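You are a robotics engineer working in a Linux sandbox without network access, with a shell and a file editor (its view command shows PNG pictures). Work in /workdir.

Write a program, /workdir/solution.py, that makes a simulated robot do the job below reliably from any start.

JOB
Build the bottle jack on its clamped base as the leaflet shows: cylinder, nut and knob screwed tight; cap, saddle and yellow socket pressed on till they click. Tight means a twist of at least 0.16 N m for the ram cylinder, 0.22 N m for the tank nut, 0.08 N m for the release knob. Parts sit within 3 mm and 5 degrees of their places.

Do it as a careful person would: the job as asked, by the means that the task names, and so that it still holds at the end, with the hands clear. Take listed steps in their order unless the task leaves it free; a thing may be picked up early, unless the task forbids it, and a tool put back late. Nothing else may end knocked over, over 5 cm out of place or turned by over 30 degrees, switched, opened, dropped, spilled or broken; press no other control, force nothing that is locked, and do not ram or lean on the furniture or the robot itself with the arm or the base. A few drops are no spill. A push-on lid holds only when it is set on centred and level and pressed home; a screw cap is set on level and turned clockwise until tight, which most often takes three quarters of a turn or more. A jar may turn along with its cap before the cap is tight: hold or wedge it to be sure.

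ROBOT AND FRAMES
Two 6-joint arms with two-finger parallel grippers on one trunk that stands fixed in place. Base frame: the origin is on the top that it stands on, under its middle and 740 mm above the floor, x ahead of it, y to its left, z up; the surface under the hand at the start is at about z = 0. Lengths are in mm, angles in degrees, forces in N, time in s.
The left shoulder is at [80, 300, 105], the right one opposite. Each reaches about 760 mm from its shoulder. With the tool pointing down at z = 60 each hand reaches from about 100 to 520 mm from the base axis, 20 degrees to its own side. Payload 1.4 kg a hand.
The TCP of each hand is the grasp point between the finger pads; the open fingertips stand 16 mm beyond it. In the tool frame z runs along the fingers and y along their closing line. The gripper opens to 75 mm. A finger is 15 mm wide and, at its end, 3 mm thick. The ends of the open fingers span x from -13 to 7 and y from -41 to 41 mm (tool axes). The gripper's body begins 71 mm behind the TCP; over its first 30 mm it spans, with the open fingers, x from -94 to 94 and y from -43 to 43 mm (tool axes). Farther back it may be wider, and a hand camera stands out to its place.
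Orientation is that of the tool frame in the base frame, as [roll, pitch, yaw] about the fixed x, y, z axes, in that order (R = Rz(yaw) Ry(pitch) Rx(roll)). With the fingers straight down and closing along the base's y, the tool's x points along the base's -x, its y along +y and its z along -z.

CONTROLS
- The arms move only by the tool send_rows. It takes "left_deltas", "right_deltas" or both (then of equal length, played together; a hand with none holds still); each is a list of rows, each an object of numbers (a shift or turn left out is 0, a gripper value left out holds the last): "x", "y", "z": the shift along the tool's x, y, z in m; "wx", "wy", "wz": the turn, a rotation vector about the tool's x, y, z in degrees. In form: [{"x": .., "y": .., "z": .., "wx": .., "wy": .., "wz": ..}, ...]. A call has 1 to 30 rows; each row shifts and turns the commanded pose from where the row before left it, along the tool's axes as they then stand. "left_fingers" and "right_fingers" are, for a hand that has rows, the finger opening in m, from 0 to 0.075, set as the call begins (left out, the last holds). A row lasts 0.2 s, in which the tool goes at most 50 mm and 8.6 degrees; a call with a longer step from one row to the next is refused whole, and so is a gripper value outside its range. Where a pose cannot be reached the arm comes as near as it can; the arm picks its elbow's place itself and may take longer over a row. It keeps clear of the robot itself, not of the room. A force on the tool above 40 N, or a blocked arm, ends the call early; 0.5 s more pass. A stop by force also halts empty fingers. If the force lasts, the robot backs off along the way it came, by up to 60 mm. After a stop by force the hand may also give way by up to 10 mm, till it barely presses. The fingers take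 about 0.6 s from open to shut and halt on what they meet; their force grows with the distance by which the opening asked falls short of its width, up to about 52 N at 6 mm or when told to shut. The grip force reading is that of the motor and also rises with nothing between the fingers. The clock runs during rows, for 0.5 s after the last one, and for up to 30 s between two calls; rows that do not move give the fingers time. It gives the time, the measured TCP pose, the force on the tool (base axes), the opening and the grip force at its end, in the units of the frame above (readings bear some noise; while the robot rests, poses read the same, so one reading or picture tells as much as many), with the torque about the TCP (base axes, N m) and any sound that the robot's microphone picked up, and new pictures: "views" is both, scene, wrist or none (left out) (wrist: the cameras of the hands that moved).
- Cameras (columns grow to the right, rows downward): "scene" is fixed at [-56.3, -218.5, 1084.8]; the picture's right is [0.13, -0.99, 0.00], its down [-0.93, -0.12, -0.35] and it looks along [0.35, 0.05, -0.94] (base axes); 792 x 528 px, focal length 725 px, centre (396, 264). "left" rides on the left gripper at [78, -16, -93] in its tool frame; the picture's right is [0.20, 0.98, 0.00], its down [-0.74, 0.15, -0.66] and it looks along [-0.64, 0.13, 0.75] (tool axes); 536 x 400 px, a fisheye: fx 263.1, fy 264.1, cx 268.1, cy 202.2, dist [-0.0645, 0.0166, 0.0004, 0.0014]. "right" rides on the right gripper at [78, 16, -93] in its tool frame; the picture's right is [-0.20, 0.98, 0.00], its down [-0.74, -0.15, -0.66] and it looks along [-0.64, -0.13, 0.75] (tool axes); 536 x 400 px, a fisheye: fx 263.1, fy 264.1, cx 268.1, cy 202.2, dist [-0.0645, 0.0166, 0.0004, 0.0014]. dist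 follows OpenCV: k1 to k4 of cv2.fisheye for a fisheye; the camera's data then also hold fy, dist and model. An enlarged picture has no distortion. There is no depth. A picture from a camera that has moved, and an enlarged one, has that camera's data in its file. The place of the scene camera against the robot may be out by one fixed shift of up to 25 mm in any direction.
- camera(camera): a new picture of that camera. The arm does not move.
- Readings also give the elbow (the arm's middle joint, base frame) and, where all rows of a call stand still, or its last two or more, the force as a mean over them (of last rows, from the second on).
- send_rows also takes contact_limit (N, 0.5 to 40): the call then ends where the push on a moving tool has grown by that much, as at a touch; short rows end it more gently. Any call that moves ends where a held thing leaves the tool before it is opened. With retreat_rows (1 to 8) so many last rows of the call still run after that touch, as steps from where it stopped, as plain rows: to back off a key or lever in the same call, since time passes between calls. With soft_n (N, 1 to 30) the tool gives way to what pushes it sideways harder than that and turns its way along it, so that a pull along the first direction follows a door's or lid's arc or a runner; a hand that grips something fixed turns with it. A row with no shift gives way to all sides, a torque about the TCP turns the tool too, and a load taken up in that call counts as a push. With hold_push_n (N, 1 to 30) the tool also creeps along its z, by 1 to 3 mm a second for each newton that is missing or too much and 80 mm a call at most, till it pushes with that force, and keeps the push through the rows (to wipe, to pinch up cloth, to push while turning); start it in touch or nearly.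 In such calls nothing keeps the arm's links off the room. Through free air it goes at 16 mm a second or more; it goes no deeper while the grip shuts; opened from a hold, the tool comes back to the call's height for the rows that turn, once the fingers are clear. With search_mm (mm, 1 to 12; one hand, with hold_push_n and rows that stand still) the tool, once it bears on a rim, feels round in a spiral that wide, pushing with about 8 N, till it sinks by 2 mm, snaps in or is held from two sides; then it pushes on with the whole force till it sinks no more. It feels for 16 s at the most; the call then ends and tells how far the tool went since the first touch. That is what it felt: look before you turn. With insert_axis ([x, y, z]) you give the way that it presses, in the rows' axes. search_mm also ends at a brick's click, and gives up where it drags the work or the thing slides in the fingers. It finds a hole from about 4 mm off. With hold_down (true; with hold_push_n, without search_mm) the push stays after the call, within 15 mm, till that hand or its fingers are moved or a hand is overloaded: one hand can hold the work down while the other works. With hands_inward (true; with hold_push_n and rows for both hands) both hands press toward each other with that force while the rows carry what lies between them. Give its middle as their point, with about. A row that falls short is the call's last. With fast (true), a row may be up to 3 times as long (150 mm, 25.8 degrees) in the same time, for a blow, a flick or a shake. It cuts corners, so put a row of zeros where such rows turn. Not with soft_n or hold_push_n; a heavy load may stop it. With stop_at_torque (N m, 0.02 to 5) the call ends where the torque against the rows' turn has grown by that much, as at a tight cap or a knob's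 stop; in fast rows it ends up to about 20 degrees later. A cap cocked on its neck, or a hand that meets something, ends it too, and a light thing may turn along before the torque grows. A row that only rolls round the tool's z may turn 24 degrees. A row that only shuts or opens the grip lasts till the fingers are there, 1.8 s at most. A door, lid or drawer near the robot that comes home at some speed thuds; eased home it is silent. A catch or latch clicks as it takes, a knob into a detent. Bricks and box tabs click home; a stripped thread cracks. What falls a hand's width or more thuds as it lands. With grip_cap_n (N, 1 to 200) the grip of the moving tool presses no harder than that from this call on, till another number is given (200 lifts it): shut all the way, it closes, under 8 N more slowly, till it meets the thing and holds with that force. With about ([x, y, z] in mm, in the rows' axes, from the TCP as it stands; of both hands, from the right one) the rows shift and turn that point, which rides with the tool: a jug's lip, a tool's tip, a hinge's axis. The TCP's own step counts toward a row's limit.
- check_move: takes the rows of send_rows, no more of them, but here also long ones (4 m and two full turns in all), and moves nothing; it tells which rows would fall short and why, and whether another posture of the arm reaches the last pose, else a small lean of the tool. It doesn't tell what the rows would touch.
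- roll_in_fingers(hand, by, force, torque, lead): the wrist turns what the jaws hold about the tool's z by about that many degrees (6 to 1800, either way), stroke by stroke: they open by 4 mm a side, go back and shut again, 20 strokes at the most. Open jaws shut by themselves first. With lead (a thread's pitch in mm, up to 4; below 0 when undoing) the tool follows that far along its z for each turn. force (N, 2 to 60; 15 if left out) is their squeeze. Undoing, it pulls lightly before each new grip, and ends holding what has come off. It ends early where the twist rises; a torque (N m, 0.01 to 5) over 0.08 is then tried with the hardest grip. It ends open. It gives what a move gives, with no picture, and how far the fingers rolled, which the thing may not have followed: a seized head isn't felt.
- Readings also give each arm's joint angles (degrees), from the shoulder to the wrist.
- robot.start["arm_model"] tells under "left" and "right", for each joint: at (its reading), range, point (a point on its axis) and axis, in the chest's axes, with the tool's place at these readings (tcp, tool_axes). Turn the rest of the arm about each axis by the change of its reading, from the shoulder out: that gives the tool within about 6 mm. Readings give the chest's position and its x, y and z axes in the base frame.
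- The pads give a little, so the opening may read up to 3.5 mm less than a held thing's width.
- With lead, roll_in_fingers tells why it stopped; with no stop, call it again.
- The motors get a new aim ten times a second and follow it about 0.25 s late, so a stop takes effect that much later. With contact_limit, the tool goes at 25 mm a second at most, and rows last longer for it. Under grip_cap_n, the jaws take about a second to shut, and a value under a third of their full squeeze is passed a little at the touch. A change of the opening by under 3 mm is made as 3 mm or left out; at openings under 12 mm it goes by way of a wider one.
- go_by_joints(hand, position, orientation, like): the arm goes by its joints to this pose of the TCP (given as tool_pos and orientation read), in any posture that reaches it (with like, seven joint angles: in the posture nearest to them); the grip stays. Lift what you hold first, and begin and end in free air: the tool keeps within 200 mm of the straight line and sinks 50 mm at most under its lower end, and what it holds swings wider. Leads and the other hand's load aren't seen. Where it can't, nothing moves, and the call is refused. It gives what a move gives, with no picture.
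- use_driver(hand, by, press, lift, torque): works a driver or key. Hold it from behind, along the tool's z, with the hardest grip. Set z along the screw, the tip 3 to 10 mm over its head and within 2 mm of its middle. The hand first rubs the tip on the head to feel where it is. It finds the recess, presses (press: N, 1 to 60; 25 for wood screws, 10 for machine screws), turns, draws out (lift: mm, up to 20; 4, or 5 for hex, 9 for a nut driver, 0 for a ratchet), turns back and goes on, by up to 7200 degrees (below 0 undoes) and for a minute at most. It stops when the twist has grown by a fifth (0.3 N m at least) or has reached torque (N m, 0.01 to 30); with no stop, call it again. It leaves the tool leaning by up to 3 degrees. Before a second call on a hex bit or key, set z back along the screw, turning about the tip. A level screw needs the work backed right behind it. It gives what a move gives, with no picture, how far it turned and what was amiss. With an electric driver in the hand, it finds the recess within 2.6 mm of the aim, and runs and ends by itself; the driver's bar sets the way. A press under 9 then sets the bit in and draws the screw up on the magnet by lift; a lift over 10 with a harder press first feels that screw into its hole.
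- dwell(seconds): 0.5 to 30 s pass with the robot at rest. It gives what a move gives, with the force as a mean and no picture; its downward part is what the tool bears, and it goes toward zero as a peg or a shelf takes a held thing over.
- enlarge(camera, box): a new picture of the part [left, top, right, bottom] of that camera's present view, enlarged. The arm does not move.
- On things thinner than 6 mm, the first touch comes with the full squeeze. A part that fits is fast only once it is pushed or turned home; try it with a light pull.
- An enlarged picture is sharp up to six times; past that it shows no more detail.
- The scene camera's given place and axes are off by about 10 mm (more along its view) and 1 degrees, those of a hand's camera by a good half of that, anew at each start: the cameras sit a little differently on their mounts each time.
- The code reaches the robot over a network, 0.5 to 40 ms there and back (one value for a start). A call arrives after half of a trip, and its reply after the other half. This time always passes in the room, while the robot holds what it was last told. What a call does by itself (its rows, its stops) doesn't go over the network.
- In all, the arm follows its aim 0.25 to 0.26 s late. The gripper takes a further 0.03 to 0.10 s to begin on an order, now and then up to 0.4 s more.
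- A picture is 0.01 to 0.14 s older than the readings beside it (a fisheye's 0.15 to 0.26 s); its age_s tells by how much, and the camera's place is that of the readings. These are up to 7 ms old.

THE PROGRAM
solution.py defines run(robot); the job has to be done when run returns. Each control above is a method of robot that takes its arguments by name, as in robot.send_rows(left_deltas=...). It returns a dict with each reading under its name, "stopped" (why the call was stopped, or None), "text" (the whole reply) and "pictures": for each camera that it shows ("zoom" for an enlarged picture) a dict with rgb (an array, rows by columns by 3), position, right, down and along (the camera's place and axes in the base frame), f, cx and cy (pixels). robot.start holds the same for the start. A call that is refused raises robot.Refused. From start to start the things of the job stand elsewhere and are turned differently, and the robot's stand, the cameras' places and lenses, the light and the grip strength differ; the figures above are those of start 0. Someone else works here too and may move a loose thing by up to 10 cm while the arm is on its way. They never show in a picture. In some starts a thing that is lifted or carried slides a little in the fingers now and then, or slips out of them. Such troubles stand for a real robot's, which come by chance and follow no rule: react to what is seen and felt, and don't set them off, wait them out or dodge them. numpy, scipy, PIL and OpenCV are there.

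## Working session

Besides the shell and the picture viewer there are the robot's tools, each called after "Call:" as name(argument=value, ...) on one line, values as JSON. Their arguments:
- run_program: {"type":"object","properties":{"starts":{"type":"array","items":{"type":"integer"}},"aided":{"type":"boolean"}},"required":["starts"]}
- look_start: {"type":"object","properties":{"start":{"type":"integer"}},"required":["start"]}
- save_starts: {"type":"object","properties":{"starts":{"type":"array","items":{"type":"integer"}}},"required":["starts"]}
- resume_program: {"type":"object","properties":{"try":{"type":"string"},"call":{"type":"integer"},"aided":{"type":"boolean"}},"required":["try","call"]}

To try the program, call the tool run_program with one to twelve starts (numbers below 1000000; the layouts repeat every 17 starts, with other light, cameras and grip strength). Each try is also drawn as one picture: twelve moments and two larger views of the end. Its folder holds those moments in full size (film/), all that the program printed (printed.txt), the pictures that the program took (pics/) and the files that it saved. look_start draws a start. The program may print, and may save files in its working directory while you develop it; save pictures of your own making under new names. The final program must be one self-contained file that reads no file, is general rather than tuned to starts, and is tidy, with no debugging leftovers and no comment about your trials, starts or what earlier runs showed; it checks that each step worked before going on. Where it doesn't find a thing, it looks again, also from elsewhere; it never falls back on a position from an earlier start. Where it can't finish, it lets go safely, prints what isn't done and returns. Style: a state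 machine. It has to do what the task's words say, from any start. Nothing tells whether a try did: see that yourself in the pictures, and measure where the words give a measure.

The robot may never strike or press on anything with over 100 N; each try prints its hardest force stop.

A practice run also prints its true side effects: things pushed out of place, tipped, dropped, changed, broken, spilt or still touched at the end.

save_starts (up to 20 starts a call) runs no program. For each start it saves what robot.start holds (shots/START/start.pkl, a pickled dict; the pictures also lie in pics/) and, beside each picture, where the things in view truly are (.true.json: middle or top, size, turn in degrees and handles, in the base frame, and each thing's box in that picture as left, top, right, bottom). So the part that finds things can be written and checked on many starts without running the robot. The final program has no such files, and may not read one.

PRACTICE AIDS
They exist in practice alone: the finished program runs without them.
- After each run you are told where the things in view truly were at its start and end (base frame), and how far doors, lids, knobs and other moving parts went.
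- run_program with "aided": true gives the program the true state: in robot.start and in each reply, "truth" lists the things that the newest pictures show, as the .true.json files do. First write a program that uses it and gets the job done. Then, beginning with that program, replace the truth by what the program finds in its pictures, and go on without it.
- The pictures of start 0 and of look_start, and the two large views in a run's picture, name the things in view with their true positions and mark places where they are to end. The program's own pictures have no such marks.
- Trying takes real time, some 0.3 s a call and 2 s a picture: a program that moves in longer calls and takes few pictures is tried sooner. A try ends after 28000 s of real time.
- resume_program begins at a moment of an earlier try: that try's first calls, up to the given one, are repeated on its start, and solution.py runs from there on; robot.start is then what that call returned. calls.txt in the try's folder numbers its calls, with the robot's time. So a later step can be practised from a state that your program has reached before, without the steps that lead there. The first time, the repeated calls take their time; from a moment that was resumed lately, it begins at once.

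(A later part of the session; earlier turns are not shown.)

```bash
cd /workdir; cat src/e_models.py src/h_find.py
```

```text
# ---------------------------------------------------------------------------
# The things of the job. A part's origin is the middle of its foot, z is its
# axis. The jack's origin is on the table under the ram, x toward the pump.
# ---------------------------------------------------------------------------

Z_TO_X = np.array([[0, 0, 1.0], [1, 0, 0], [0, 1, 0]])
Z_TO_Y = rot(EX * -90)


def jack_shape():
    arc = 5.73 * np.array([(math.cos(a), math.sin(a)) for a in np.linspace(0, math.pi, 7)])
    solids = [
        prism(rounded(-41.6, 113.6, -57.6, 49.6, 13.5), 2.3, 16.6, smooth=True),
        Hull(prism(rounded(-40, 112, -56, 48, 12), 10, 18).corners),
        Round(18.2, 26.6, 24.25, bore=16.43),
        Round(18.2, 33.75, 9.8, bore=4.12, at=(50, -40)),
        Round(18.2, 23.9, 10, at=(50, 34)),
        Round(23.9, 30.65, 5.71, at=(50, 34)),
        Round(30.65, 32, 5.71, 4.34, at=(50, 34)),
        Round(18.2, 59.7, 10.94, bore=6.06, at=(92, -2)),
        prism(np.vstack([arc + (0, 78.35), (0, 23.8) - arc]), -2.8, 2.8, smooth=True, frame=pose((92, 28, 0), Z_TO_X)),
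    ]
    for x, heel in ((-52, -67), (124, 139)):
        solids += [prism(hexagon(12.93, (x, -34), 30), 25.25, 30.4), box(x - 19.3, x + 19.3, -43.3, -24.6, 18.2, 25),
                   Hull(box(heel - 4, heel + 4, -43, -25, 0, 18).corners)]
    return Shape(*solids)


@functools.lru_cache(maxsize=32)
def hand_shape(opening):
    """The fingers and the gripper's body in the tool frame."""
    solids = [Hull(box(-94, 5, -43, 43, -83, -60).corners), Hull(box(-73, -15, -29, 29, -200, -83).corners)]
    knee = [(6, 0.57, -11.75), (-30.4, 0.59, -11.75), (6, 7.7, -11.75), (-30.4, 7.7, -11.75)]
    tip = [(5.7, 0, 16), (-5.8, 0, 16), (5.7, 2.9, 16), (-5.8, 2.9, 16)]
    root = [(6.2, 0, -40), (-64, 0, -40), (6.2, 19.26, -40), (-64, 19.26, -40)]
    heel = [(x, y, z) for x in (6, -93) for y in (0, 24) for z in (-50, -65)]
    for side in (1, -1):
        for corners, lines in ((knee + tip, [(1, 5), (2, 6), (3, 7), (4, 5), (4, 6), (6, 7)]),
                               (knee + root, [(2, 6)]), (root + heel, [])):
            solids.append(Hull((np.array(corners) + (0, opening / 2, 0)) * (1, side, 1), lines))
    return Shape(*solids)


def mouth(r, z, at):
    """The rim of a hole in a top face."""
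    return Round(z - 0.01, z, r, at=at)


SHAPES = {
    "jack": jack_shape(),
    "knob": Shape(Round(0.5, 11.5, 3.97), Round(11.5, 14.55, 7.05), Round(14.55, 22.25, 4.5),
                  Round(22.25, 32, 11.85), Round(32, 33, 11.85, 11.05), plain=3),
    "cap": Shape(Round(0, 7.8, 9, bore=6), Round(7.8, 13.46, 9), Round(13.46, 15, 9, 7.5)),
    "seal": Shape(Round(0.2, 3.25, 29, bore=24.9)),
    "cylinder": Shape(Round(0, 7.6, 16, bore=12.47), Round(7.6, 102.2, 16, bore=12.47),
                      Round(102.2, 111.2, 16, bore=12.47), Round(111.2, 112, 16, 15.5, bore=12.47)),
    "ram": Shape(Round(0, 1.2, 10.9, 12), Round(1.2, 132.8, 12), Round(132.8, 134, 12, 10.9),
                 Round(134, 140.8, 6.95), Round(140.8, 142, 6.95, 5.75)),
    "tank": Shape(Round(0.15, 99.85, 28, bore=24.92)),
    "nut": Shape(Round(0.3, 9.6, 28, bore=16.4), prism(hexagon(43.5), 9.6, 22.7, bore=12.87)),
    "saddle": Shape(Round(0, 7.85, 15, bore=7.3), Round(7.85, 15, 15)),
    "plunger": Shape(Round(0, 1.5, 4.5, 5.95), Round(1.5, 58.5, 5.95), Round(58.5, 60, 5.95, 4.5)),
    "socket": Shape(Round(-32, 32, 9.55, bore=7.5, frame=pose((0, 0, 22.3), Z_TO_Y)), box(-9.1, -6.4, -14, 31.9, 0, 9.9),
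                    box(6.4, 9.1, -14, 31.9, 0, 9.9), box(-9.1, 9.1, -14, 31.9, 9.9, 13.1)),
    "rack": Shape(box(-32, 32, -93, 93, 0, 26), mouth(7, 26, (0, -65)), mouth(13, 26, (0, -7)), mouth(16.8, 26, (0, 59))),
    "rest": Shape(box(-40, 40, -36, 36, 0, 4), box(-40, 40, -16, -8, 4, 12), box(-40, 40, 8, 16, 4, 12)),
    "stand": Shape(box(-45, 45, -32, 32, 0, 6), box(-45, -5, -32, 32, 6, 22), box(14, 38, -32, 32, 6, 12),
                   mouth(4.4, 22, (-25, 0))),
    "leaflet": Shape(Hull([(-210, -94, 6), (210, -94, 6), (210, 56, 264), (-210, 56, 264), (-210, 100, 0), (210, 100, 0),
                           (-210, -94, 0), (210, -94, 0)], [(0, 1), (1, 2), (2, 3), (3, 0)])),
}
COLOURS = {"jack": "red", "leaflet": "any", "rack": "tan", "rest": "tan", "stand": "tan", "ram": "steel",
           "plunger": "steel", "seal": "white", "tank": "red", "socket": "yellow", "nut": "black",
           "cylinder": "steel", "saddle": "black", "cap": "black", "knob": "tan"}
TILTS = {"knob": (68, 180), "cap": (90, 180), "cylinder": (90,), "ram": (90,), "tank": (90,), "nut": (180,),
         "saddle": (90, 180), "plunger": (90,), "socket": (90, -90)}
EITHER_WAY = ("seal", "tank", "plunger")
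HOLDERS = {"ram": ("rack", (0, -7, 6)), "plunger": ("rack", (0, -65, 6)), "seal": ("rest", (0, 0, 12))}


def laid(name, tilt, turn):
    """A thing's pose on the table, with its middle over the origin."""
    shape, R = SHAPES[name], rot(EZ * turn) @ rot(EY * tilt)
    low = (shape.rows[shape.rows[:, 6] == 0, :3] @ R[2]).min() if tilt else 0.0
    return pose(-R @ shape.middle * (1, 1, 0) - low * EZ, R)


@functools.lru_cache(maxsize=None)
def rest_poses(name):
    """The ways in which a thing can stand or lie on the table; the upright ones first."""
    alike = {"jack": 360, "stand": 360, "socket": 360, "rack": 360, "rest": 180, "nut": 60}.get(name, 1)
    return [laid(name, tilt, turn) for tilt in (0, *TILTS.get(name, ()))
            for turn in range(0, 360 if tilt % 180 else alike, 12)]


# ---------------------------------------------------------------------------
# Finding things: by colour and silhouette first, then by their edges
# ---------------------------------------------------------------------------

def in_reach(points):
    points = np.atleast_2d(points)
    return (cdist(points[:, :2], [foot[:2] for foot in ARM_FOOT.values()]).min(1) < 760) & (points[:, 0] > -120)


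def around(middle, radius):
    return middle + radius * unit(list(itertools.product((-1, 0, 1), repeat=3)))


def on_level(eye, toward, height):
    """Where the sight line from an eye toward a point comes down to a height."""
    return eye + (toward - eye) * (height - eye[2]) / min(toward[2] - eye[2], -1e-6)


def is_level(name, T):
    """Whether a thing stands or lies as it would on a flat top."""
    return min(abs(angle_between(T[:3, 2], EZ) - tilt) for tilt in (0, *TILTS.get(name, ()))) < 3


def differ(name, A, B):
    """Whether two poses of a thing can be told apart."""
    middle = SHAPES[name].middle
    turn = norm(twist_between(A, B)[3:]) if name == "socket" else angle_between(A[:3, 2], B[:3, 2])
    return norm(apply(A, middle) - apply(B, middle)) > 5 or 15 < turn < (165 if name in EITHER_WAY else 360)


TABLE_GRID = np.array([(x, y, 10.0) for x in range(-100, 830, 40) for y in range(-1040, 1041, 40)])
TABLE_GRID = TABLE_GRID[in_reach(TABLE_GRID)]


class Finder:
    def __init__(self, cell):
        self.cell = cell
        self.empty_holders = collections.Counter()
        self.hints = {}

    def uncovered(self, picture):
        """The pixels that show neither the robot nor a known thing."""
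        uv = np.stack(np.meshgrid(*[np.arange(2, n, 4) for n in picture.size]), -1)
        covered = self.cell.cover(picture)(FAR * picture.ray(uv).reshape(-1, 3)).reshape(uv.shape[:2])
        return cv2.resize(cv2.dilate(covered.astype(np.uint8), np.ones((3, 3))), tuple(picture.size)) == 0

    def seeds(self, picture, name, free):
        """The middles of patches on the table that have a thing's colour and about its size."""
        shape, eye = SHAPES[name], self.cell.rig.camera(picture.stance)
        if name == "leaflet":
            middles = apply(self.cell.rig.jack(), [(x, 230, shape.middle[2]) for x in range(-400, 401, 200)])
            return middles[picture.contains(picture.project(apply(inv(eye), middles)), -60)]
        mask, middles = (picture.colours[COLOURS[name]] > 0.5) & free, []
        for u, v, w, h, area in cv2.connectedComponentsWithStats(mask.astype(np.uint8))[2][1:]:
            if area < 16 or picture.colours["green"][max(v - 4, 0):v + h + 4, max(u - 4, 0):u + w + 4].mean() < 0.1:
                continue
            middle = on_level(eye[:3, 3], apply(eye, picture.ray((u + w / 2, v + h / 2))), shape.middle[2])
            extent = picture.f * shape.radius / max(apply(inv(eye), middle)[2], 30)
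            if in_reach(middle)[0] and 0.4 < math.hypot(w, h) / extent < 5 and area > 0.07 * extent ** 2:
                middles.append(middle)
        return middles[:12]

    def silhouettes(self, picture, name, middle, doubt):
        """The poses of a thing near a point, each with how well its silhouette fits; the best first."""
        cell, shape = self.cell, SHAPES[name]
        eye, poses = cell.rig.camera(picture.stance), rest_poses(name)
        if name == "leaflet":
            poses = [laid(name, 0, cell.rig.x[2] + turn) for turn in range(-24, 25, 6)]
        poses = [shifted(T, on_level(eye[:3, 3], middle, apply(T, shape.middle)[2]) * (1, 1, 0)) for T in poses]
        fit = cell.fit(picture, name, poses[0], resting(doubt, 0.2))
        return [(score, eye @ T) for score, T in fit.colour_starts([inv(eye) @ T for T in poses])]

    def examine(self, camera, name, middle, doubt):
        """An enlarged picture, and fits of the ways in which a thing may rest near a point; the best first."""
        cell, shape, fits = self.cell, SHAPES[name], []
        picture = cell.shoot(camera, around(middle, 1.1 * shape.radius + 2 * doubt))
        starts, tried = self.silhouettes(picture, name, middle, doubt), []
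        for score, T in starts:
            if len(tried) < 4 and score > max(starts[0][0] - 0.2, 0.25) and all(norm(twist_between(T, U)[3:]) > 20 for U in tried):
                tried.append(T)
                fits.append(cell.fit(picture, name, T, resting(2 + shape.radius / 15, 8)).search(count=1))
        fits.sort(key=lambda fit: -fit.merit() - 0.06 * (cell.place(fit)[2, 2] > 0.9))
        for fit in fits[:1]:  # dev
            log("examine", camera, name, cell.place(fit)[:3, 3], [(round(f.score, 2), round(f.fill, 2), round(f.share, 2), round(angle_between(cell.place(f)[:3, 2], EZ))) for f in fits])  # dev
            keep(picture, name + "_x", fit)  # dev
        return picture, fits

    @staticmethod
    def convincing(name, fit):
        needed = {"leaflet": 0.8, "jack": 1.05, "ram": 0.95, "plunger": 0.95, "cylinder": 1.0}.get(name, 1.15)
        return fit.good() and fit.share > (0.8 if name in PARTS else 0.5) and fit.score + fit.fill > needed

    def scan(self, picture, names):
        """Put on record those of these things that a picture shows."""
        cell, free = self.cell, self.uncovered(picture)
        for name in names:
            anywhere = name not in HOLDERS or self.empty_holders[name] > 1
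            if self.find_on_holder(picture, name) or anywhere and self.find_on_table(picture, name, free):
                log("found", name, cell.things[name][:3, 3], heading(cell.things[name][:3, 0]))  # dev
                free = self.uncovered(picture)

    def find_on_holder(self, picture, name):
        cell, (holder, place) = self.cell, HOLDERS.get(name, (None, None))
        if holder not in cell.things:
            return False
        T = cell.things[holder] @ pose(place)
        fit = cell.fit(picture, name, T, resting(3))
        fit.samples(fit.guess)
        if fit.share < 0.5:
            return False
        seen = cell.sight(picture.camera, name, T, resting(3))
        if seen is None:
            self.empty_holders[name] += 1
        else:
            cell.things[name] = seen
        return seen is not None

    def find_on_table(self, picture, name, free):
        cell, shape = self.cell, SHAPES[name]
        options = [self.silhouettes(picture, name, seed, shape.radius / 3)[0] for seed in self.seeds(picture, name, free)]
        least = {"any": 0.3, "steel": 0.4}.get(COLOURS[name], 0.5)
        for score, T in sorted(options, key=lambda option: -option[0])[:2]:
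            if score < least:
                break
            _, fits = self.examine(picture.camera, name, apply(T, shape.middle), 2 + shape.radius / 10)
            if not fits or not in_reach(cell.place(fits[0])[:3, 3])[0]:
                continue
            T, worth = cell.place(fits[0]), fits[0].score + fits[0].fill
            if not self.convincing(name, fits[0]):
                if worth > self.hints.get(name, [0.78])[0] and name in PARTS:
                    self.hints[name] = worth, T
            else:
                cell.things[name] = T
                if name == "jack":
                    cell.rig.x[:3] = cell.rig.mean[:3] = T[0, 3], T[1, 3], heading(T[:3, 0])
                    cell.learn_from(fits[0])
                return True
        return False

    def search(self, names, centre, span, looks):
        """Look around a point, with the scene camera and then from place to place, till these things are found."""
        cell, eyes, self.hints = self.cell, [], {}
        wanted = 1 / (1 + (np.linalg.norm(TABLE_GRID - centre, axis=1) / span) ** 4)
        for k in range(looks):
            missing = [name for name in cell.missing() if name in names]
            if not missing:
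                return True
            target = TABLE_GRID[((cdist(TABLE_GRID, TABLE_GRID) < 170) @ wanted).argmax()]
            if k == 0:
                picture = cell.shoot("scene", around(centre, 1.8 * span) * (1, 1, 0.25))
            else:
                camera = cell.look_at(target, (380, 470, 560), (12, 30, 45), shun=eyes[-3:])
                picture = cell.shoot(camera, None if camera in HANDS else around(target, 220))
                eyes.append(cell.eye(camera))
            keep_wide(cell, picture)  # dev
            self.empty_holders.update(missing * (k > 5))
            self.scan(picture, missing)
            X = apply(inv(cell.rig.camera(picture.stance)), TABLE_GRID)
            seen = picture.contains(picture.project(X), 25) & ~cell.cover(picture)(X)
            wanted *= 1 - 0.9 * seen * ramp(picture.f / np.maximum(X[:, 2], 1), 0.3, 0.6)
            wanted *= 1 - 0.5 * (k > 0) * (np.linalg.norm(TABLE_GRID - target, axis=1) < 120)
            for name in [name for name in self.hints if name not in cell.things and k > 1]:
                cell.things[name] = self.hints.pop(name)[1]
                self.locate(name)
        return all(name in cell.things for name in names)

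    def recheck(self, picture):
        """Strike from the record the loose things that a picture shows to be gone; gives their places."""
        cell, gone = self.cell, {}
        for name in set(cell.things) - {"jack", "leaflet", *HOLDERS, *cell.built}:
            fit = cell.fit(picture, name, cell.things[name], resting(5))
            fit.samples(fit.guess)
            if fit.share > 0.9 and fit.extent > 6 and fit.in_sight() > 0.9 and fit.colour_starts([fit.guess])[0][0] < 0.2:
                gone[name] = cell.things[name][:3, 3]
        for name, (holder, _) in HOLDERS.items():
            if holder in gone and name in cell.things and name not in cell.built:
                gone[name] = gone[holder]
        for name in gone:
            del cell.things[name]
        log("gone", gone)  # dev
        return gone

    def judge(self, name, T, pictures):
        """How well a pose explains several pictures, and that pose refined on them."""
        cell, merits = self.cell, []
        level = is_level(name, T)
        for picture in pictures * (1 if level else 2):
            fit = cell.fit(picture, name, T, resting(2.5, 5) if level else spreads(2, 2, 2, 4, 4, 4)).search(count=1)
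            merits.append(fit.merit() if fit.share > 0.15 else 0.5)
            T = cell.place(fit) if fit.good() else T
        handicap = 0.0 if level and T[2, 2] > 0.99 else 0.05 if level else 0.1
        return np.mean(merits[-len(pictures):]) - handicap, T

    def leaning_poses(self, name, pictures, middles):
        """Poses of any tilt that fit a thing's silhouettes, at the point where its sight lines meet."""
        cell, shape = self.cell, SHAPES[name]
        eyes = [cell.rig.camera(picture.stance) for picture in pictures]
        across = [np.eye(3) - np.outer(*[unit(middle - eye[:3, 3])] * 2) * 0.999 for eye, middle in zip(eyes, middles)]
        middle = np.linalg.solve(sum(across), sum(A @ m for A, m in zip(across, middles)))
        turns = [rot(EZ * turn) @ rot(EY * tilt) @ rot(EZ * roll) for tilt in range(0, 181, 18)
                 for turn in np.linspace(0, 360, 1 + int(19 * math.sin(math.radians(tilt))), endpoint=False)
                 for roll in {"socket": range(0, 360, 30), "nut": (0, 20, 40)}.get(name, (0,))]
        poses = [pose(middle - R @ shape.middle, R) for R in turns]
        scores = np.zeros(len(poses))
        for picture, eye in zip(pictures, eyes):
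            fit = cell.fit(picture, name, poses[0], resting(1))
            scores += [fit.colour_starts([inv(eye) @ T])[0][0] for T in poses]
        return [poses[k] for k in np.argsort(-scores)[:6]]

    def locate(self, name):
        """Settle a thing's pose on close views from different sides; False if it is not there."""
        cell, shape = self.cell, SHAPES[name]
        ranked, pictures, middles, eyes = [(0, cell.things[name])], [], [], []
        for k in range(4):
            middle = apply(ranked[0][1], shape.middle)
            camera = cell.look_at(middle, np.array([170, 230, 300, 400]) + shape.radius, (32, 45, 57), name, eyes)
            picture, fits = self.examine(camera, name, middle, 13)
            pictures.append(picture)
            eyes.append(cell.eye(camera))
            middles.append(apply(cell.place(fits[0]), shape.middle) if fits else middle)
            poses = [T for _, T in ranked[:5]] + [cell.place(fit) for fit in fits]
            ranked = sorted((self.judge(name, T, pictures) for T in poses), key=lambda r: -r[0])
            if k > 0 and ranked[0][0] < (0.75 if name in HOLDERS else 1.0):
                ranked += [self.judge(name, T, pictures) for T in self.leaning_poses(name, pictures[-2:], middles[-2:])]
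                ranked.sort(key=lambda r: -r[0])
            ranked = [r for i, r in enumerate(ranked) if all(differ(name, r[1], T) for _, T in ranked[:i])]
            log("locate", name, camera, [(round(float(m), 2), T[:3, 3].round().tolist(), round(angle_between(T[:3, 2], EZ))) for m, T in ranked[:4]])  # dev
            keep(picture, name + "_loc", cell.fit(picture, name, ranked[0][1], resting(1)))  # dev
            lead = ranked[0][0] - (ranked[1][0] if ranked[1:] else 0)
            if k > 0 and (ranked[0][0] < 0.35 or ranked[0][0] > 0.6 and lead > 0.045):
                break
        del cell.things[name]
        if ranked[0][0] > 0.55:
            cell.things[name] = ranked[0][1]
        return name in cell.things
```

```bash
cd /workdir; cat src/d_kin.py src/f_rig.py
```

```text
# ---------------------------------------------------------------------------
# Arm kinematics. Joint angles are zero with the upper arm upright, the forearm
# ahead and the fingers down; both arms turn about the same axes.
# ---------------------------------------------------------------------------

ARM_FOOT = {"left": np.array([60.0, 300.0, 0.0]), "right": np.array([60.0, -300.0, 0.0])}
JOINT_POINTS = np.array([(0, 0, 64.1), (20, 0, 105), (20, 0, 369), (265, 0, 429), (265, 0, 355), (265, 0, 319.75)])
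JOINT_AXES = np.array([EZ, EY, EY, EY, EX, EZ])
TOOL_AT_ZERO = pose((221, 0, 188.75), np.diag([-1.0, 1.0, -1.0]))
WRIST_IN_TOOL = np.array([-44.0, 0.0, -166.25])
JOINT_LOW = np.array([-148.0, -88.0, -88.0, -178.0, -88.0, -118.0])
JOINT_HIGH = np.array([148.0, 118.0, 85.0, -2.0, 88.0, 118.0])
JOINT_STIFFNESS = np.radians([80.0, 80.0, 80.0, 10.0, 10.0, 10.0])
GRAVITY = 9.81


def chain(hand, q):
    """Joint points, joint axes and the tool pose at these joint angles."""
    T, points, axes = pose(ARM_FOOT[hand]), [], []
    for point, axis, angle in zip(JOINT_POINTS, JOINT_AXES, q):
        points.append(apply(T, point))
        axes.append(T[:3, :3] @ axis)
        R = rot(axis * angle)
        T = T @ pose(point - R @ point, R)
    return np.array(points), np.array(axes), T @ TOOL_AT_ZERO


def forward(hand, q):
    """The tool pose at these joint angles; q may be a stack."""
    q, T = np.radians(q), pose(ARM_FOOT[hand])
    for k, (point, axis) in enumerate(zip(JOINT_POINTS, JOINT_AXES)):
        angle, K = q[..., k, None, None], np.zeros((4, 4))
        K[:3, :3], K[:3, 3] = skew(axis), -skew(axis) @ point
        T = T @ (np.eye(4) + np.sin(angle) * K + (1 - np.cos(angle)) * (K @ K))
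    return T @ TOOL_AT_ZERO


def joints_for(hand, T):
    """Joint angles for one tool pose or a stack of them; NaN where the arm is too short."""
    R = T[..., :3, :3]
    w = T[..., :3, 3] + R @ WRIST_IN_TOOL - ARM_FOOT[hand]
    yaw = np.arctan2(w[..., 1], w[..., 0])
    c, s = np.cos(yaw)[..., None], np.sin(yaw)[..., None]
    M = R * [-1, 1, -1]
    ahead, aside = c * M[..., 0, :] + s * M[..., 1, :], c * M[..., 1, :] - s * M[..., 0, :]
    pitch = np.arctan2(ahead[..., 2], M[..., 2, 2])
    r = np.hypot(w[..., 0], w[..., 1]) + 74 * np.sin(pitch) - 20
    z = w[..., 2] + 74 * np.cos(pitch) - 105
    upper, fore, span = 264.0, math.hypot(245, 60), np.hypot(r, z)
    with np.errstate(invalid="ignore"):
        bend = np.arccos((span ** 2 - upper ** 2 - fore ** 2) / (2 * upper * fore))
    shoulder = np.arctan2(r, z) - np.arctan2(fore * np.sin(bend), upper + fore * np.cos(bend))
    elbow = bend - math.atan2(245, 60)
    return np.degrees(np.stack([yaw, shoulder, elbow, pitch - shoulder - elbow,
                                -np.arcsin(np.clip(aside[..., 2], -1, 1)),
                                np.arctan2(aside[..., 0], aside[..., 1])], -1))


def joint_margin(q):
    """Degrees left to the nearest joint limit or to the stretched elbow; below zero if out of reach."""
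    margin = np.minimum(np.minimum(q - JOINT_LOW, JOINT_HIGH - q).min(-1), q[..., 2] + 58)
    return np.nan_to_num(margin, nan=-90.0)


def joint_leads(hand, q, force):
    """Degrees by which the aim must lead each soft joint for the tool to exert a force."""
    points, axes, tool = chain(hand, q)
    return np.cross(axes, tool[:3, 3] - points) @ force / 1000 / JOINT_STIFFNESS


def reading_pose(reply, hand):
    R = Rotation.from_euler("xyz", reply[hand + "_orientation"], degrees=True).as_matrix()
    return pose(reply[hand + "_tool_pos"], R)


def rows_along(poses):
    """Rows for send_rows that lead from the first of these poses through the others."""
    rows = []
    for A, B in zip(poses, poses[1:]):
        step = inv(A) @ B
        values = np.r_[step[:3, 3] / 1000, rotvec(step)]
        rows.append({k: round(float(v), 6) for k, v in zip(("x", "y", "z", "wx", "wy", "wz"), values)})
    return rows


# ---------------------------------------------------------------------------
# Self-calibration: where the hands and cameras truly are, given the readings
# ---------------------------------------------------------------------------

LINK_MASSES = ((1, 1.47, 0.5), (2, 0.98, 0.5), (3, 0.47, 0.7), (4, 0.40, 0.8))
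HAND_MASS = 0.7
FIRST_JOINT_PLAY = 0.11
JOINT_SCATTER = np.array([0.06, 0.035, 0.035, 0.05, 0.05, 0.05])


def gravity_torques(points, axes, tool, load):
    weights = [(k, mass, points[k] + (points[k + 1] - points[k]) * share) for k, mass, share in LINK_MASSES]
    weights += [(5, HAND_MASS, apply(tool, (-40, 0, -85))), (5, load, tool[:3, 3])]
    torques = np.zeros(6)
    for k, mass, place in weights:
        arm = place - points[:k + 1]
        torques[:k + 1] += 9.81e-3 * mass * (arm[:, 0] * axes[:k + 1, 1] - arm[:, 1] * axes[:k + 1, 0])
    return torques


def turn_columns(points, axes, at):
    """The twist at a point for one degree about each of these axes."""
    return np.vstack([np.radians(np.cross(axes, at - points)).T, axes.T])


def twist_columns(R, origin, at):
    """The twist at a point for a unit twist along the axes R through an origin."""
    return np.hstack([np.vstack([R, np.zeros((3, 3))]), turn_columns(origin, R.T, at)])


def both(R):
    return np.kron(np.eye(2), R[:3, :3])


class Stance:
    """What is known of an arm at one moment, as read."""

    def __init__(self, hand, q, play=0.0, load=0.0):
        self.hand, self.q, self.play = hand, q, play
        self.torques = gravity_torques(*chain(hand, q), load)


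class Rig:
    """Least-squares estimate of the jack's place and of the errors of arms and cameras.

    Each arm has joint offsets, a foot twist, joint flex and a camera twist, six numbers each.
    """

    FIRST = {"scene": 3, "left": 9, "right": 33}

    def __init__(self, mounts):
        self.mounts = mounts
        arm_mean = np.r_[0, 0.4, 0.4, 0, 0, 0, 0, 0, -1.5, 0, -1.0, 0, 0, 0.036, 0.03, 0.25, 0.8, 2.0, np.zeros(6)]
        arm_sigma = np.r_[1.5, 0.7, 0.8, 2.5, 1.2, 3.5, 1, 1.2, 1.5, 0.3, 0.5, 0.1,
                          0.01, 0.008, 0.025, 0.08, 0.15, 0.6, 5, 5, 5, 0.5, 0.5, 0.5]
        self.mean = np.r_[350, 0, -90, np.zeros(6), arm_mean, arm_mean]
        self.sigma = np.r_[1000, 1000, 200, 18, 18, 18, 1, 1, 1, arm_sigma, arm_sigma]
        self.x, self.cov, self.sightings = self.mean.copy(), np.diag(self.sigma ** 2), []

    def errors(self, hand):
        return self.x[self.FIRST[hand]:][:24].reshape(4, 6)

    def jack(self):
        return pose((self.x[0], self.x[1], 0), rot(EZ * self.x[2]))

    def foot(self, hand):
        return twisted(pose(ARM_FOOT[hand]), self.errors(hand)[1]) @ pose(-ARM_FOOT[hand])

    def mount(self, hand):
        return twisted(self.mounts[hand], self.errors(hand)[3])

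    def scene(self):
        return twisted(self.mounts["scene"], self.x[3:9])

    def true_joints(self, stance):
        offsets, _, flex, _ = self.errors(stance.hand)
        return stance.q + offsets + flex * stance.torques + np.r_[stance.play, np.zeros(5)]

    def tool(self, stance):
        return self.foot(stance.hand) @ forward(stance.hand, self.true_joints(stance))

    def camera(self, stance):
        return self.scene() if stance is None else self.tool(stance) @ self.mount(stance.hand)

    def joints(self, hand, T):
        """Joint readings that bring the tool to about these true poses."""
        return joints_for(hand, inv(self.foot(hand)) @ T) - self.errors(hand)[0]

    def reading_for(self, hand, T, play, load):
        """The pose that the arm reads when its tool truly is at T."""
        wanted = joints_for(hand, inv(self.foot(hand)) @ T)
        q = wanted - self.errors(hand)[0]
        return forward(hand, q + wanted - self.true_joints(Stance(hand, q, play, load)))

    def camera_columns(self, stance, at):
        """How the estimate moves a point that rides with a camera, and that point's scatter."""
        J = np.zeros((6, len(self.x)))
        if stance is None:
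            J[:, 3:9] = twist_columns(np.eye(3), self.scene()[:3, 3], at)
            return J, spreads(0.1, 0.1, 0.1, 0.02, 0.02, 0.02)
        points, axes, tool = chain(stance.hand, self.true_joints(stance))
        foot = self.foot(stance.hand)
        joints = turn_columns(apply(foot, points), axes @ foot[:3, :3].T, at)
        tool = foot @ tool
        J[:, self.FIRST[stance.hand]:][:, :24] = np.hstack([
            joints, twist_columns(np.eye(3), ARM_FOOT[stance.hand], at), joints * stance.torques,
            twist_columns(tool[:3, :3], (tool @ self.mount(stance.hand))[:3, 3], at)])
        return J, (joints * JOINT_SCATTER ** 2) @ joints.T + spreads(0.12, 0.12, 0.12, 0.03, 0.03, 0.03)

    def expect_jack(self, stance):
        """The jack in a camera's frame, its dependence on the estimate, and its scatter."""
        jack, to_camera = self.jack(), inv(self.camera(stance))
        J, scatter = self.camera_columns(stance, jack[:3, 3])
        J[[0, 1, 5], [0, 1, 2]] = -1
        return to_camera @ jack, -both(to_camera) @ J, both(to_camera) @ scatter @ both(to_camera).T

    def expect_fingers(self, stance):
        """The tool in its own camera's frame, likewise."""
        mount, J = self.mount(stance.hand), np.zeros((6, len(self.x)))
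        J[:, self.FIRST[stance.hand] + 18:][:, :6] = -both(inv(mount)) @ twist_columns(np.eye(3), mount[:3, 3], np.zeros(3))
        return inv(mount), J, spreads(0.1, 0.1, 0.3, 0.3, 0.3, 0.1)

    def expect_thing(self, stance, T):
        """A thing at T in a camera's frame, and the doubt that the camera's own place adds."""
        to_camera = inv(self.camera(stance))
        J, scatter = self.camera_columns(stance, T[:3, 3])
        return to_camera @ T, both(to_camera) @ (J @ self.cov @ J.T + scatter) @ both(to_camera).T

    def prior(self, expect, stance):
        T, J, scatter = expect(stance)
        return T, 2 * (J @ self.cov @ J.T + scatter)

    def learn(self, expect, stance, fit):
        self.sightings.append({"expect": expect, "stance": stance, "fit": (fit.T, fit.info, fit.pull), "x": None})
        for _ in range(5):
            H, g = np.diag(self.sigma ** -2.0), self.mean / self.sigma ** 2
            for s in self.sightings:
                if s["x"] is None or np.abs(s["x"] - self.x).max() > 0.4:
                    (T, J, scatter), (seen, info, pull) = s["expect"](s["stance"]), s["fit"]
                    soften = np.linalg.inv(np.eye(6) + info @ scatter)
                    s.update(x=self.x, H=J.T @ soften @ info @ J,
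                             g=J.T @ soften @ (info @ (twist_between(T, seen) + J @ self.x) + pull))
                H, g = H + s["H"], g + s["g"]
            before, self.cov = self.x, np.linalg.inv(H)
            self.x = self.cov @ g
            if np.abs(before - self.x).max() < 0.4:
                break
```

```bash
cd /workdir; cat src/g_arm.py
```

```text
# ---------------------------------------------------------------------------
# Room to move
# ---------------------------------------------------------------------------

class Setback(Exception):
    """A step did not work out; the state machine looks again and goes on."""


def hand_spheres(opening):
    """Spheres (x, y, z, r in the tool frame) that fill the fingers, the body and the camera."""
    finger = np.array([
        (4, 1.5, 14.3, 1.8), (-4, 1.5, 14.3, 1.8), (3.5, 2, 8, 2.4), (-3, 2, 8, 2.4), (-9.5, 2, 8, 2.4),
        (3, 2.8, 0, 3.1), (-6, 2.8, 0, 3.1), (-15.5, 2.8, 0, 3.1), (2, 3.8, -10, 4.1), (-11, 3.8, -10, 4.1),
        (-23.5, 3.8, -10, 4.1), (0, 6, -22, 6.3), (-17, 6, -22, 6.3), (-34, 6, -22, 6.3),
        (-2, 9, -36, 9.3), (-24, 9, -36, 9.3), (-47, 9, -36, 9.3),
        (-5, 12, -53, 14), (-30, 12, -53, 14), (-56, 12, -53, 14), (-81, 12, -56, 14)])
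    finger = finger + (0, opening / 2, 0, 0)
    body = [(x, y, -73, 14) for x in (-8, -32, -56, -80) for y in (-31, -10, 10, 31)]
    rest = [(-44, 0, -105, 31), (-82, 0, -93, 20), (-44, 0, -140, 31), (-44, 0, -172, 36),
            (85, 16, -104, 21), (85, -16, -104, 21), (45, 0, -110, 16), (10, 0, -114, 14)]
    return np.vstack([finger, finger * (1, -1, 1, 1), body, rest])


def part_spheres(name, T):
    """Points spread over a part's surface, as spheres."""
    rows = SHAPES[name].rows
    rims, axes = rows[rows[:, 6] == 0], rows[rows[:, 6] > 0]
    rims = rims[::len(rims) // 60 + 1]
    depth = np.minimum(axes[:, :3] - SHAPES[name].low, SHAPES[name].high - axes[:, :3]).min(1)
    axes = axes[depth > axes[:, 6] - 0.1][::4]
    return np.c_[apply(T, np.vstack([rims, axes])[:, :3]), np.r_[rims[:, 6], axes[:, 6]]]


def link_spheres(hand, q):
    """Spheres that fill an arm's links, from its foot to its wrist; q may be a stack."""
    q = np.radians(np.atleast_2d(q))
    out = np.stack([np.cos(q[:, 0]), np.sin(q[:, 0]), 0 * q[:, 0]], 1)

    def offset(angle, ahead, up):
        c, s = np.cos(angle)[:, None], np.sin(angle)[:, None]
        return out * (ahead * c + up * s) + EZ * (up * c - ahead * s)

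    shoulder = ARM_FOOT[hand] + offset(0 * q[:, 0], 20, 105)
    elbow = shoulder + offset(q[:, 1], 0, 264)
    knuckle, wrist = (elbow + offset(q[:, 1] + q[:, 2], ahead, 60) for ahead in (40, 245))
    pitch = q[:, 1:4].sum(1)
    spheres = [(ARM_FOOT[hand] + 35 * EZ + 0 * out, 42), (shoulder - 12 * out - 12 * EZ, 50)]
    spheres += [(shoulder + (elbow - shoulder) * t, 34) for t in (0.15, 0.32, 0.5, 0.68, 0.85)] + [(elbow, 48)]
    spheres += [(knuckle + (wrist - knuckle) * t, 38) for t in (0, 0.25, 0.5, 0.75, 1)]
    spheres += [(wrist + offset(pitch, 45, -35), 36), (wrist + offset(pitch, 70, -74), 38)]
    return np.stack([np.c_[centre, np.full(len(q), r)] for centre, r in spheres], 1)


MAST = np.array([(0, 0, 20, 52)] + [(-0.4 * z, 0, 70 + z, 30) for z in range(0, 500, 35)]
                + [(-190, 0, z, 35) for z in range(560, 760, 50)] + [(-130, y, 740, 70) for y in (-45, 45)])
WAYS_OUT = unit([(0, 0, -1), (-0.8, 0, -1), (1, 0, -0.25)])


def sphere_gaps(centres, radii, others):
    flat = centres.reshape(-1, 3)
    return (cdist(flat, others[:, :3]) - others[:, 3]).min(1).reshape(centres.shape[:-1]) - radii


def glide(A, B, step):
    """Poses on the straight way from A to B, at most `step` mm apart."""
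    way = twist_between(A, B)
    n = max(1, math.ceil(norm(way[:3]) / step), math.ceil(norm(way[3:]) / 6))
    return [twisted(A, way * (k + 1) / n) for k in range(n)]


class Arm:
    """One arm: its readings, its true pose, and its moves."""

    def __init__(self, cell, hand):
        self.cell, self.hand = cell, hand
        self.play, self.load = 0.0, 0.0
        self.held, self.grip = None, None
        self.aim, self.q = self.reading(), joints_for(hand, self.reading())

    def value(self, key):
        return self.cell.reply[f"{self.hand}_{key}"]

    def reading(self):
        return reading_pose(self.cell.reply, self.hand)

    def note_reply(self):
        q = joints_for(self.hand, self.reading())
        self.play = float(np.clip(self.play - (q[0] - self.q[0]), -FIRST_JOINT_PLAY, FIRST_JOINT_PLAY))
        self.q = q

    def stance(self):
        return Stance(self.hand, self.q, self.play, self.borne())

    def borne(self):
        """The mass that the arm bears, less what it presses down with."""
        return self.load - (self.push() / GRAVITY if self.push() > 3 else 0)

    def tool(self):
        return self.cell.rig.tool(self.stance())

    def joints(self, T):
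        return self.cell.rig.joints(self.hand, T)

    def margin(self, T):
        return joint_margin(self.joints(T))

    def other(self):
        return self.cell.arms[HANDS[1 - HANDS.index(self.hand)]]

    def spheres(self):
        spheres = hand_spheres(self.value("gripper_width"))
        return spheres if self.held is None else np.vstack([spheres, part_spheres(self.held, self.grip)])

    def clearance(self, T, spheres, ignore=(), other_arm=True):
        """For each tool pose, the least gap of the arm and these tool spheres to all that is around."""
        q = self.joints(T)
        links = link_spheres(self.hand, np.nan_to_num(q))
        centres = spheres[:, :3] @ T[:, :3, :3].transpose(0, 2, 1) + T[:, None, :3, 3]
        own = np.linalg.norm(centres[:, :, None] - links[:, None, :7, :3], axis=3) - links[:, None, :7, 3]
        least = (own.min(2) - spheres[:, 3]).min(1) - 8
        unseen = [SHAPES[name].high[2] for name in self.cell.missing()]
        if unseen:
            least = np.minimum(least, (centres[..., 2] - spheres[:, 3]).min(1) + 10 - max(unseen))
        centres = np.concatenate([centres, links[:, 4:, :3]], 1)
        radii = np.r_[spheres[:, 3], links[0, 4:, 3]]
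        radii = radii + np.clip((radii - 6) * 0.35, 0, 8)
        others = self.other().body() if other_arm else np.zeros((0, 4))
        gaps = sphere_gaps(centres, radii + 8, np.vstack([MAST, others]))
        gaps = np.minimum(gaps, (centres[..., 2] - radii) * np.where(radii > 5, 1, 4))
        for name, (shape, place, spare) in self.cell.obstacles().items():
            if name not in ignore:
                gaps = np.minimum(gaps, shape.distance(apply(inv(place), centres), radii + 30) - radii - spare)
        return np.minimum(least, gaps.min(1))

    def body(self):
        spheres = self.spheres()
        spheres = spheres[spheres[:, 3] > 3]
        return np.vstack([link_spheres(self.hand, self.q)[0], np.c_[apply(self.tool(), spheres[:, :3]), spheres[:, 3] + 8]])

    # -- moves ---------------------------------------------------------------

    def send(self, aims=(), rest=2, fingers=None, **options):
        """Lead the arm's aim through these poses."""
        if fingers is not None:
            options[self.hand + "_fingers"] = float(np.clip(fingers, 0, 75)) / 1000
        aims = [self.aim, *aims]
        margins = joint_margin(joints_for(self.hand, np.array(aims)))
        if margins.min() < min(-2, margins[0] - 0.5):
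            raise Setback("a pose is out of reach")
        rows, self.aim = rows_along(aims) + [{}] * rest, aims[-1]
        for k in range(0, len(rows), 30):
            stopped = self.cell.call("send_rows", **{self.hand + "_deltas": rows[k:k + 30]}, **options)["stopped"]
            if stopped:
                self.aim = self.reading()
                raise Setback(stopped)

    def reading_for(self, T):
        return self.cell.rig.reading_for(self.hand, T, self.play, self.borne())

    def aim_for(self, T, press=0.0):
        """The aim that keeps the tool at a true pose while it bears its load and presses down with this force."""
        load = self.load - press / GRAVITY
        q = joints_for(self.hand, self.cell.rig.reading_for(self.hand, T, self.play, load))
        if not np.isfinite(q).all():
            raise Setback("a pose is out of reach")
        return forward(self.hand, q + joint_leads(self.hand, q, GRAVITY * load * EZ))

    def lead(self):
        """How far the aim lies beyond where the soft joints have got to."""
        return twist_between(self.reading(), self.aim)

    def forget_lag(self, share):
        """Draw the aim on record toward the reading, since the robot shifts its own aim when it grips."""
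        self.aim = twisted(self.aim, share * twist_between(self.aim, self.aim_for(self.tool())))

    def line(self, goal, step=20.0, lead=1.0, **options):
        """Go straight to a true tool pose, by at most `step` mm a row, keeping this share of the lag."""
        lag = twist_between(self.aim_for(self.tool()), self.aim)
        self.send(glide(self.aim, twisted(self.aim_for(goal), lag * lead), step), **options)

    def press(self, T, force, **options):
        """Press down with a force on what holds the tool at this true pose."""
        self.send(glide(self.aim, self.aim_for(T, force), 6), **options)

    def relax(self):
        """Stop pressing on whatever the tool touches."""
        self.press(self.tool(), 0)

    def nudge(self, goal, point, **options):
        """Move so that a point riding with the tool gets to where the goal puts it; small turns are let be."""
        tool = self.tool()
        turn = twist_between(tool, goal)[3:]
        R = rot(turn * (norm(turn) > 0.7)) @ tool[:3, :3]
        self.line(pose(apply(goal, point) - R @ point, R), 6, **options)

    def settle(self, goal, tolerance=0.9, tries=6):
        """Work the joints' friction out of the tool's place; height counts for less."""
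        for _ in range(tries):
            if norm((goal - self.tool())[:3, 3] * (1, 1, 0.7)) < tolerance:
                break
            self.nudge(goal, np.zeros(3))

    def push(self):
        """The force with which the tool presses down."""
        force = self.cell.reply.get(self.hand + "_mean force") or self.value("ft_force")
        return force[2] + GRAVITY * self.load

    def twist(self, readings=1):
        """The torque with which the tool turns clockwise, seen from above."""
        values = [self.value("wrist_torque")[2]]
        values += [self.cell.call("dwell", seconds=0.5)[self.hand + "_wrist_torque"][2] for _ in range(readings - 1)]
        return float(np.mean(values))

    def jaws(self, opening, squeeze=200):
        self.send(rest=3, fingers=opening, grip_cap_n=squeeze)
        return self.value("gripper_width")

    def way_is_clear(self, q0, q1, spheres, ends, wanted):
        """Whether the joint-space line keeps the wanted gap, which may taper to that at the route's ends."""
        n = int(np.abs((q1 - q0) * (1, 1, 1, 0.6, 0.5, 0.3)).max() / 2) + 2
        qs = q0 + np.outer(np.linspace(0, 1, n), q1 - q0)
        rig = self.cell.rig
        T = rig.foot(self.hand) @ forward(self.hand, qs + rig.errors(self.hand)[0])
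        needed = np.min([gap - 1.5 + 0.12 * np.linalg.norm(T[:, :3, 3] - at, axis=1) for at, gap in ends], 0)
        return bool((self.clearance(T, spheres) > np.minimum(needed, wanted)).all())

    def route(self, goal):
        """Joint waypoints from here to a true tool pose, or None."""
        q0, q1, spheres = self.q, joints_for(self.hand, self.reading_for(goal)), self.spheres()
        if joint_margin(q1) < -0.5:
            return None
        T = np.array([self.tool(), goal])
        ends = list(zip(T[:, :3, 3], self.clearance(T, spheres)))

        def folded(q, by):
            back = np.clip(q[1] + 10, -0.4 * by, 0.6 * by)
            return np.clip(q - (0, back, by - back, 0, 0, 0), np.maximum(JOINT_LOW, (-999, -999, -56, -999, -999, -999)), JOINT_HIGH)

        lifts = sorted(((a, b) for a in (0, 10, 22, 36, 52) for b in (0, 10, 22, 36, 52)), key=sum)
        options = [[folded(q0, a)] * (a > 0) + [folded(q1, b)] * (b > 0) for a, b in lifts]
        high = [np.r_[q[0], -12, -22, -8, 0, q[5] / 2] for q in (q0, q1)]
        options += [[folded(q0, a)] + high + [folded(q1, b)] for a in (0, 15, 35) for b in (0, 15, 35)]
        for _ in range(40):
            via = (q0 + q1) / 2 + self.cell.chance.normal((0, -15, -20, 0, 0, 0), (25, 20, 20, 25, 30, 40))
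            options += [[folded(q0, a), via, folded(q1, a)] for a in (0, 15) if joint_margin(via) > 2]
        known = {}
        for wanted in (28, 12):
            for vias in options:
                path = [q0] + vias + [q1]
                for a, b in zip(path, path[1:]):
                    key = wanted, a.tobytes(), b.tobytes()
                    if key not in known:
                        known[key] = self.way_is_clear(a, b, spheres, ends, wanted)
                    if not known[key]:
                        break
                else:
                    return path
        return None

    def travel(self, goal):
        """Go to a true tool pose by a way that is clear of everything known."""
        path = self.route(goal)
        if path is None:
            raise Setback("no clear way for the arm")
        self.follow(path)

    def follow(self, path):
        fine = np.vstack([np.linspace(a, b, int(np.abs(b - a).max() * 3) + 2) for a, b in zip(path, path[1:])])
        poses = forward(self.hand, fine)
        shifts = np.linalg.norm(np.diff(poses[:, :3, 3], axis=0), axis=1)
        turns = np.degrees(np.linalg.norm(np.diff(poses[:, :3, :3], axis=0), axis=(1, 2)) / math.sqrt(2))
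        effort = np.r_[0, np.cumsum(np.maximum(shifts / 40, turns / 7.4))]
        marks = np.linspace(0.4, effort[-1] - 0.3, math.ceil(effort[-1]) + 1) if effort[-1] > 1 else []
        picks = np.r_[0, np.searchsorted(effort, marks), len(poses) - 1].astype(int)
        weight = GRAVITY * self.load * EZ
        self.send([forward(self.hand, q + joint_leads(self.hand, q, weight)) for q in fine[picks[1:]]])
        self.forget_lag(0.3)

    def withdraw(self):
        """Draw the hand back from whatever it is close to, by the straight way that leaves most room."""
        tool, spheres, options = self.tool(), self.spheres(), []
        inward = unit((ARM_FOOT[self.hand] - tool[:3, 3]) * (1, 1, 0))
        for way in [tool[:3, :3] @ way for way in WAYS_OUT] + [EZ, unit(EZ + inward), unit(EZ - inward)]:
            poses = np.array([shifted(tool, way * reach) for reach in range(0, 130, 5)])
            margins = self.margin(poses)
            poses = poses[np.minimum.accumulate(margins) >= min(1, margins[0])]
            gaps = self.clearance(poses, spheres)
            merits = np.minimum(gaps, 18) + 8 * np.minimum(np.minimum.accumulate(gaps), 3) - 0.1 * np.arange(len(poses))
            options.append((merits.max(), poses[merits.argmax()]))
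        self.line(max(options, key=lambda option: option[0])[1], step=8, lead=0.5)

    def rise(self, height):
        """Lift the tool straight up to a height, leaning it outward where the wrist needs that."""
        poses = [self.reading()]
        while poses[-1][2, 3] < height:
            T = shifted(poses[-1], 12 * EZ)
            axis = np.cross(unit((T[:3, 3] - ARM_FOOT[self.hand]) * (1, 1, 0)), EZ)
            leaned = [twisted(T, np.r_[0, 0, 0, axis * lean]) for lean in range(9)]
            poses.append(next((T for T in leaned if joint_margin(joints_for(self.hand, T)) > 2), leaned[4]))
        self.send(poses[1:], 0)

    def park(self):
        """Fold the arm up on its own side, out of the other's way."""
        q = np.array([55.0 if self.hand == "left" else -55.0, -25, -10, -8, 0, 0])
        if np.abs(self.q - q).max() > 8:
            self.travel(self.cell.rig.tool(Stance(self.hand, q)))
```

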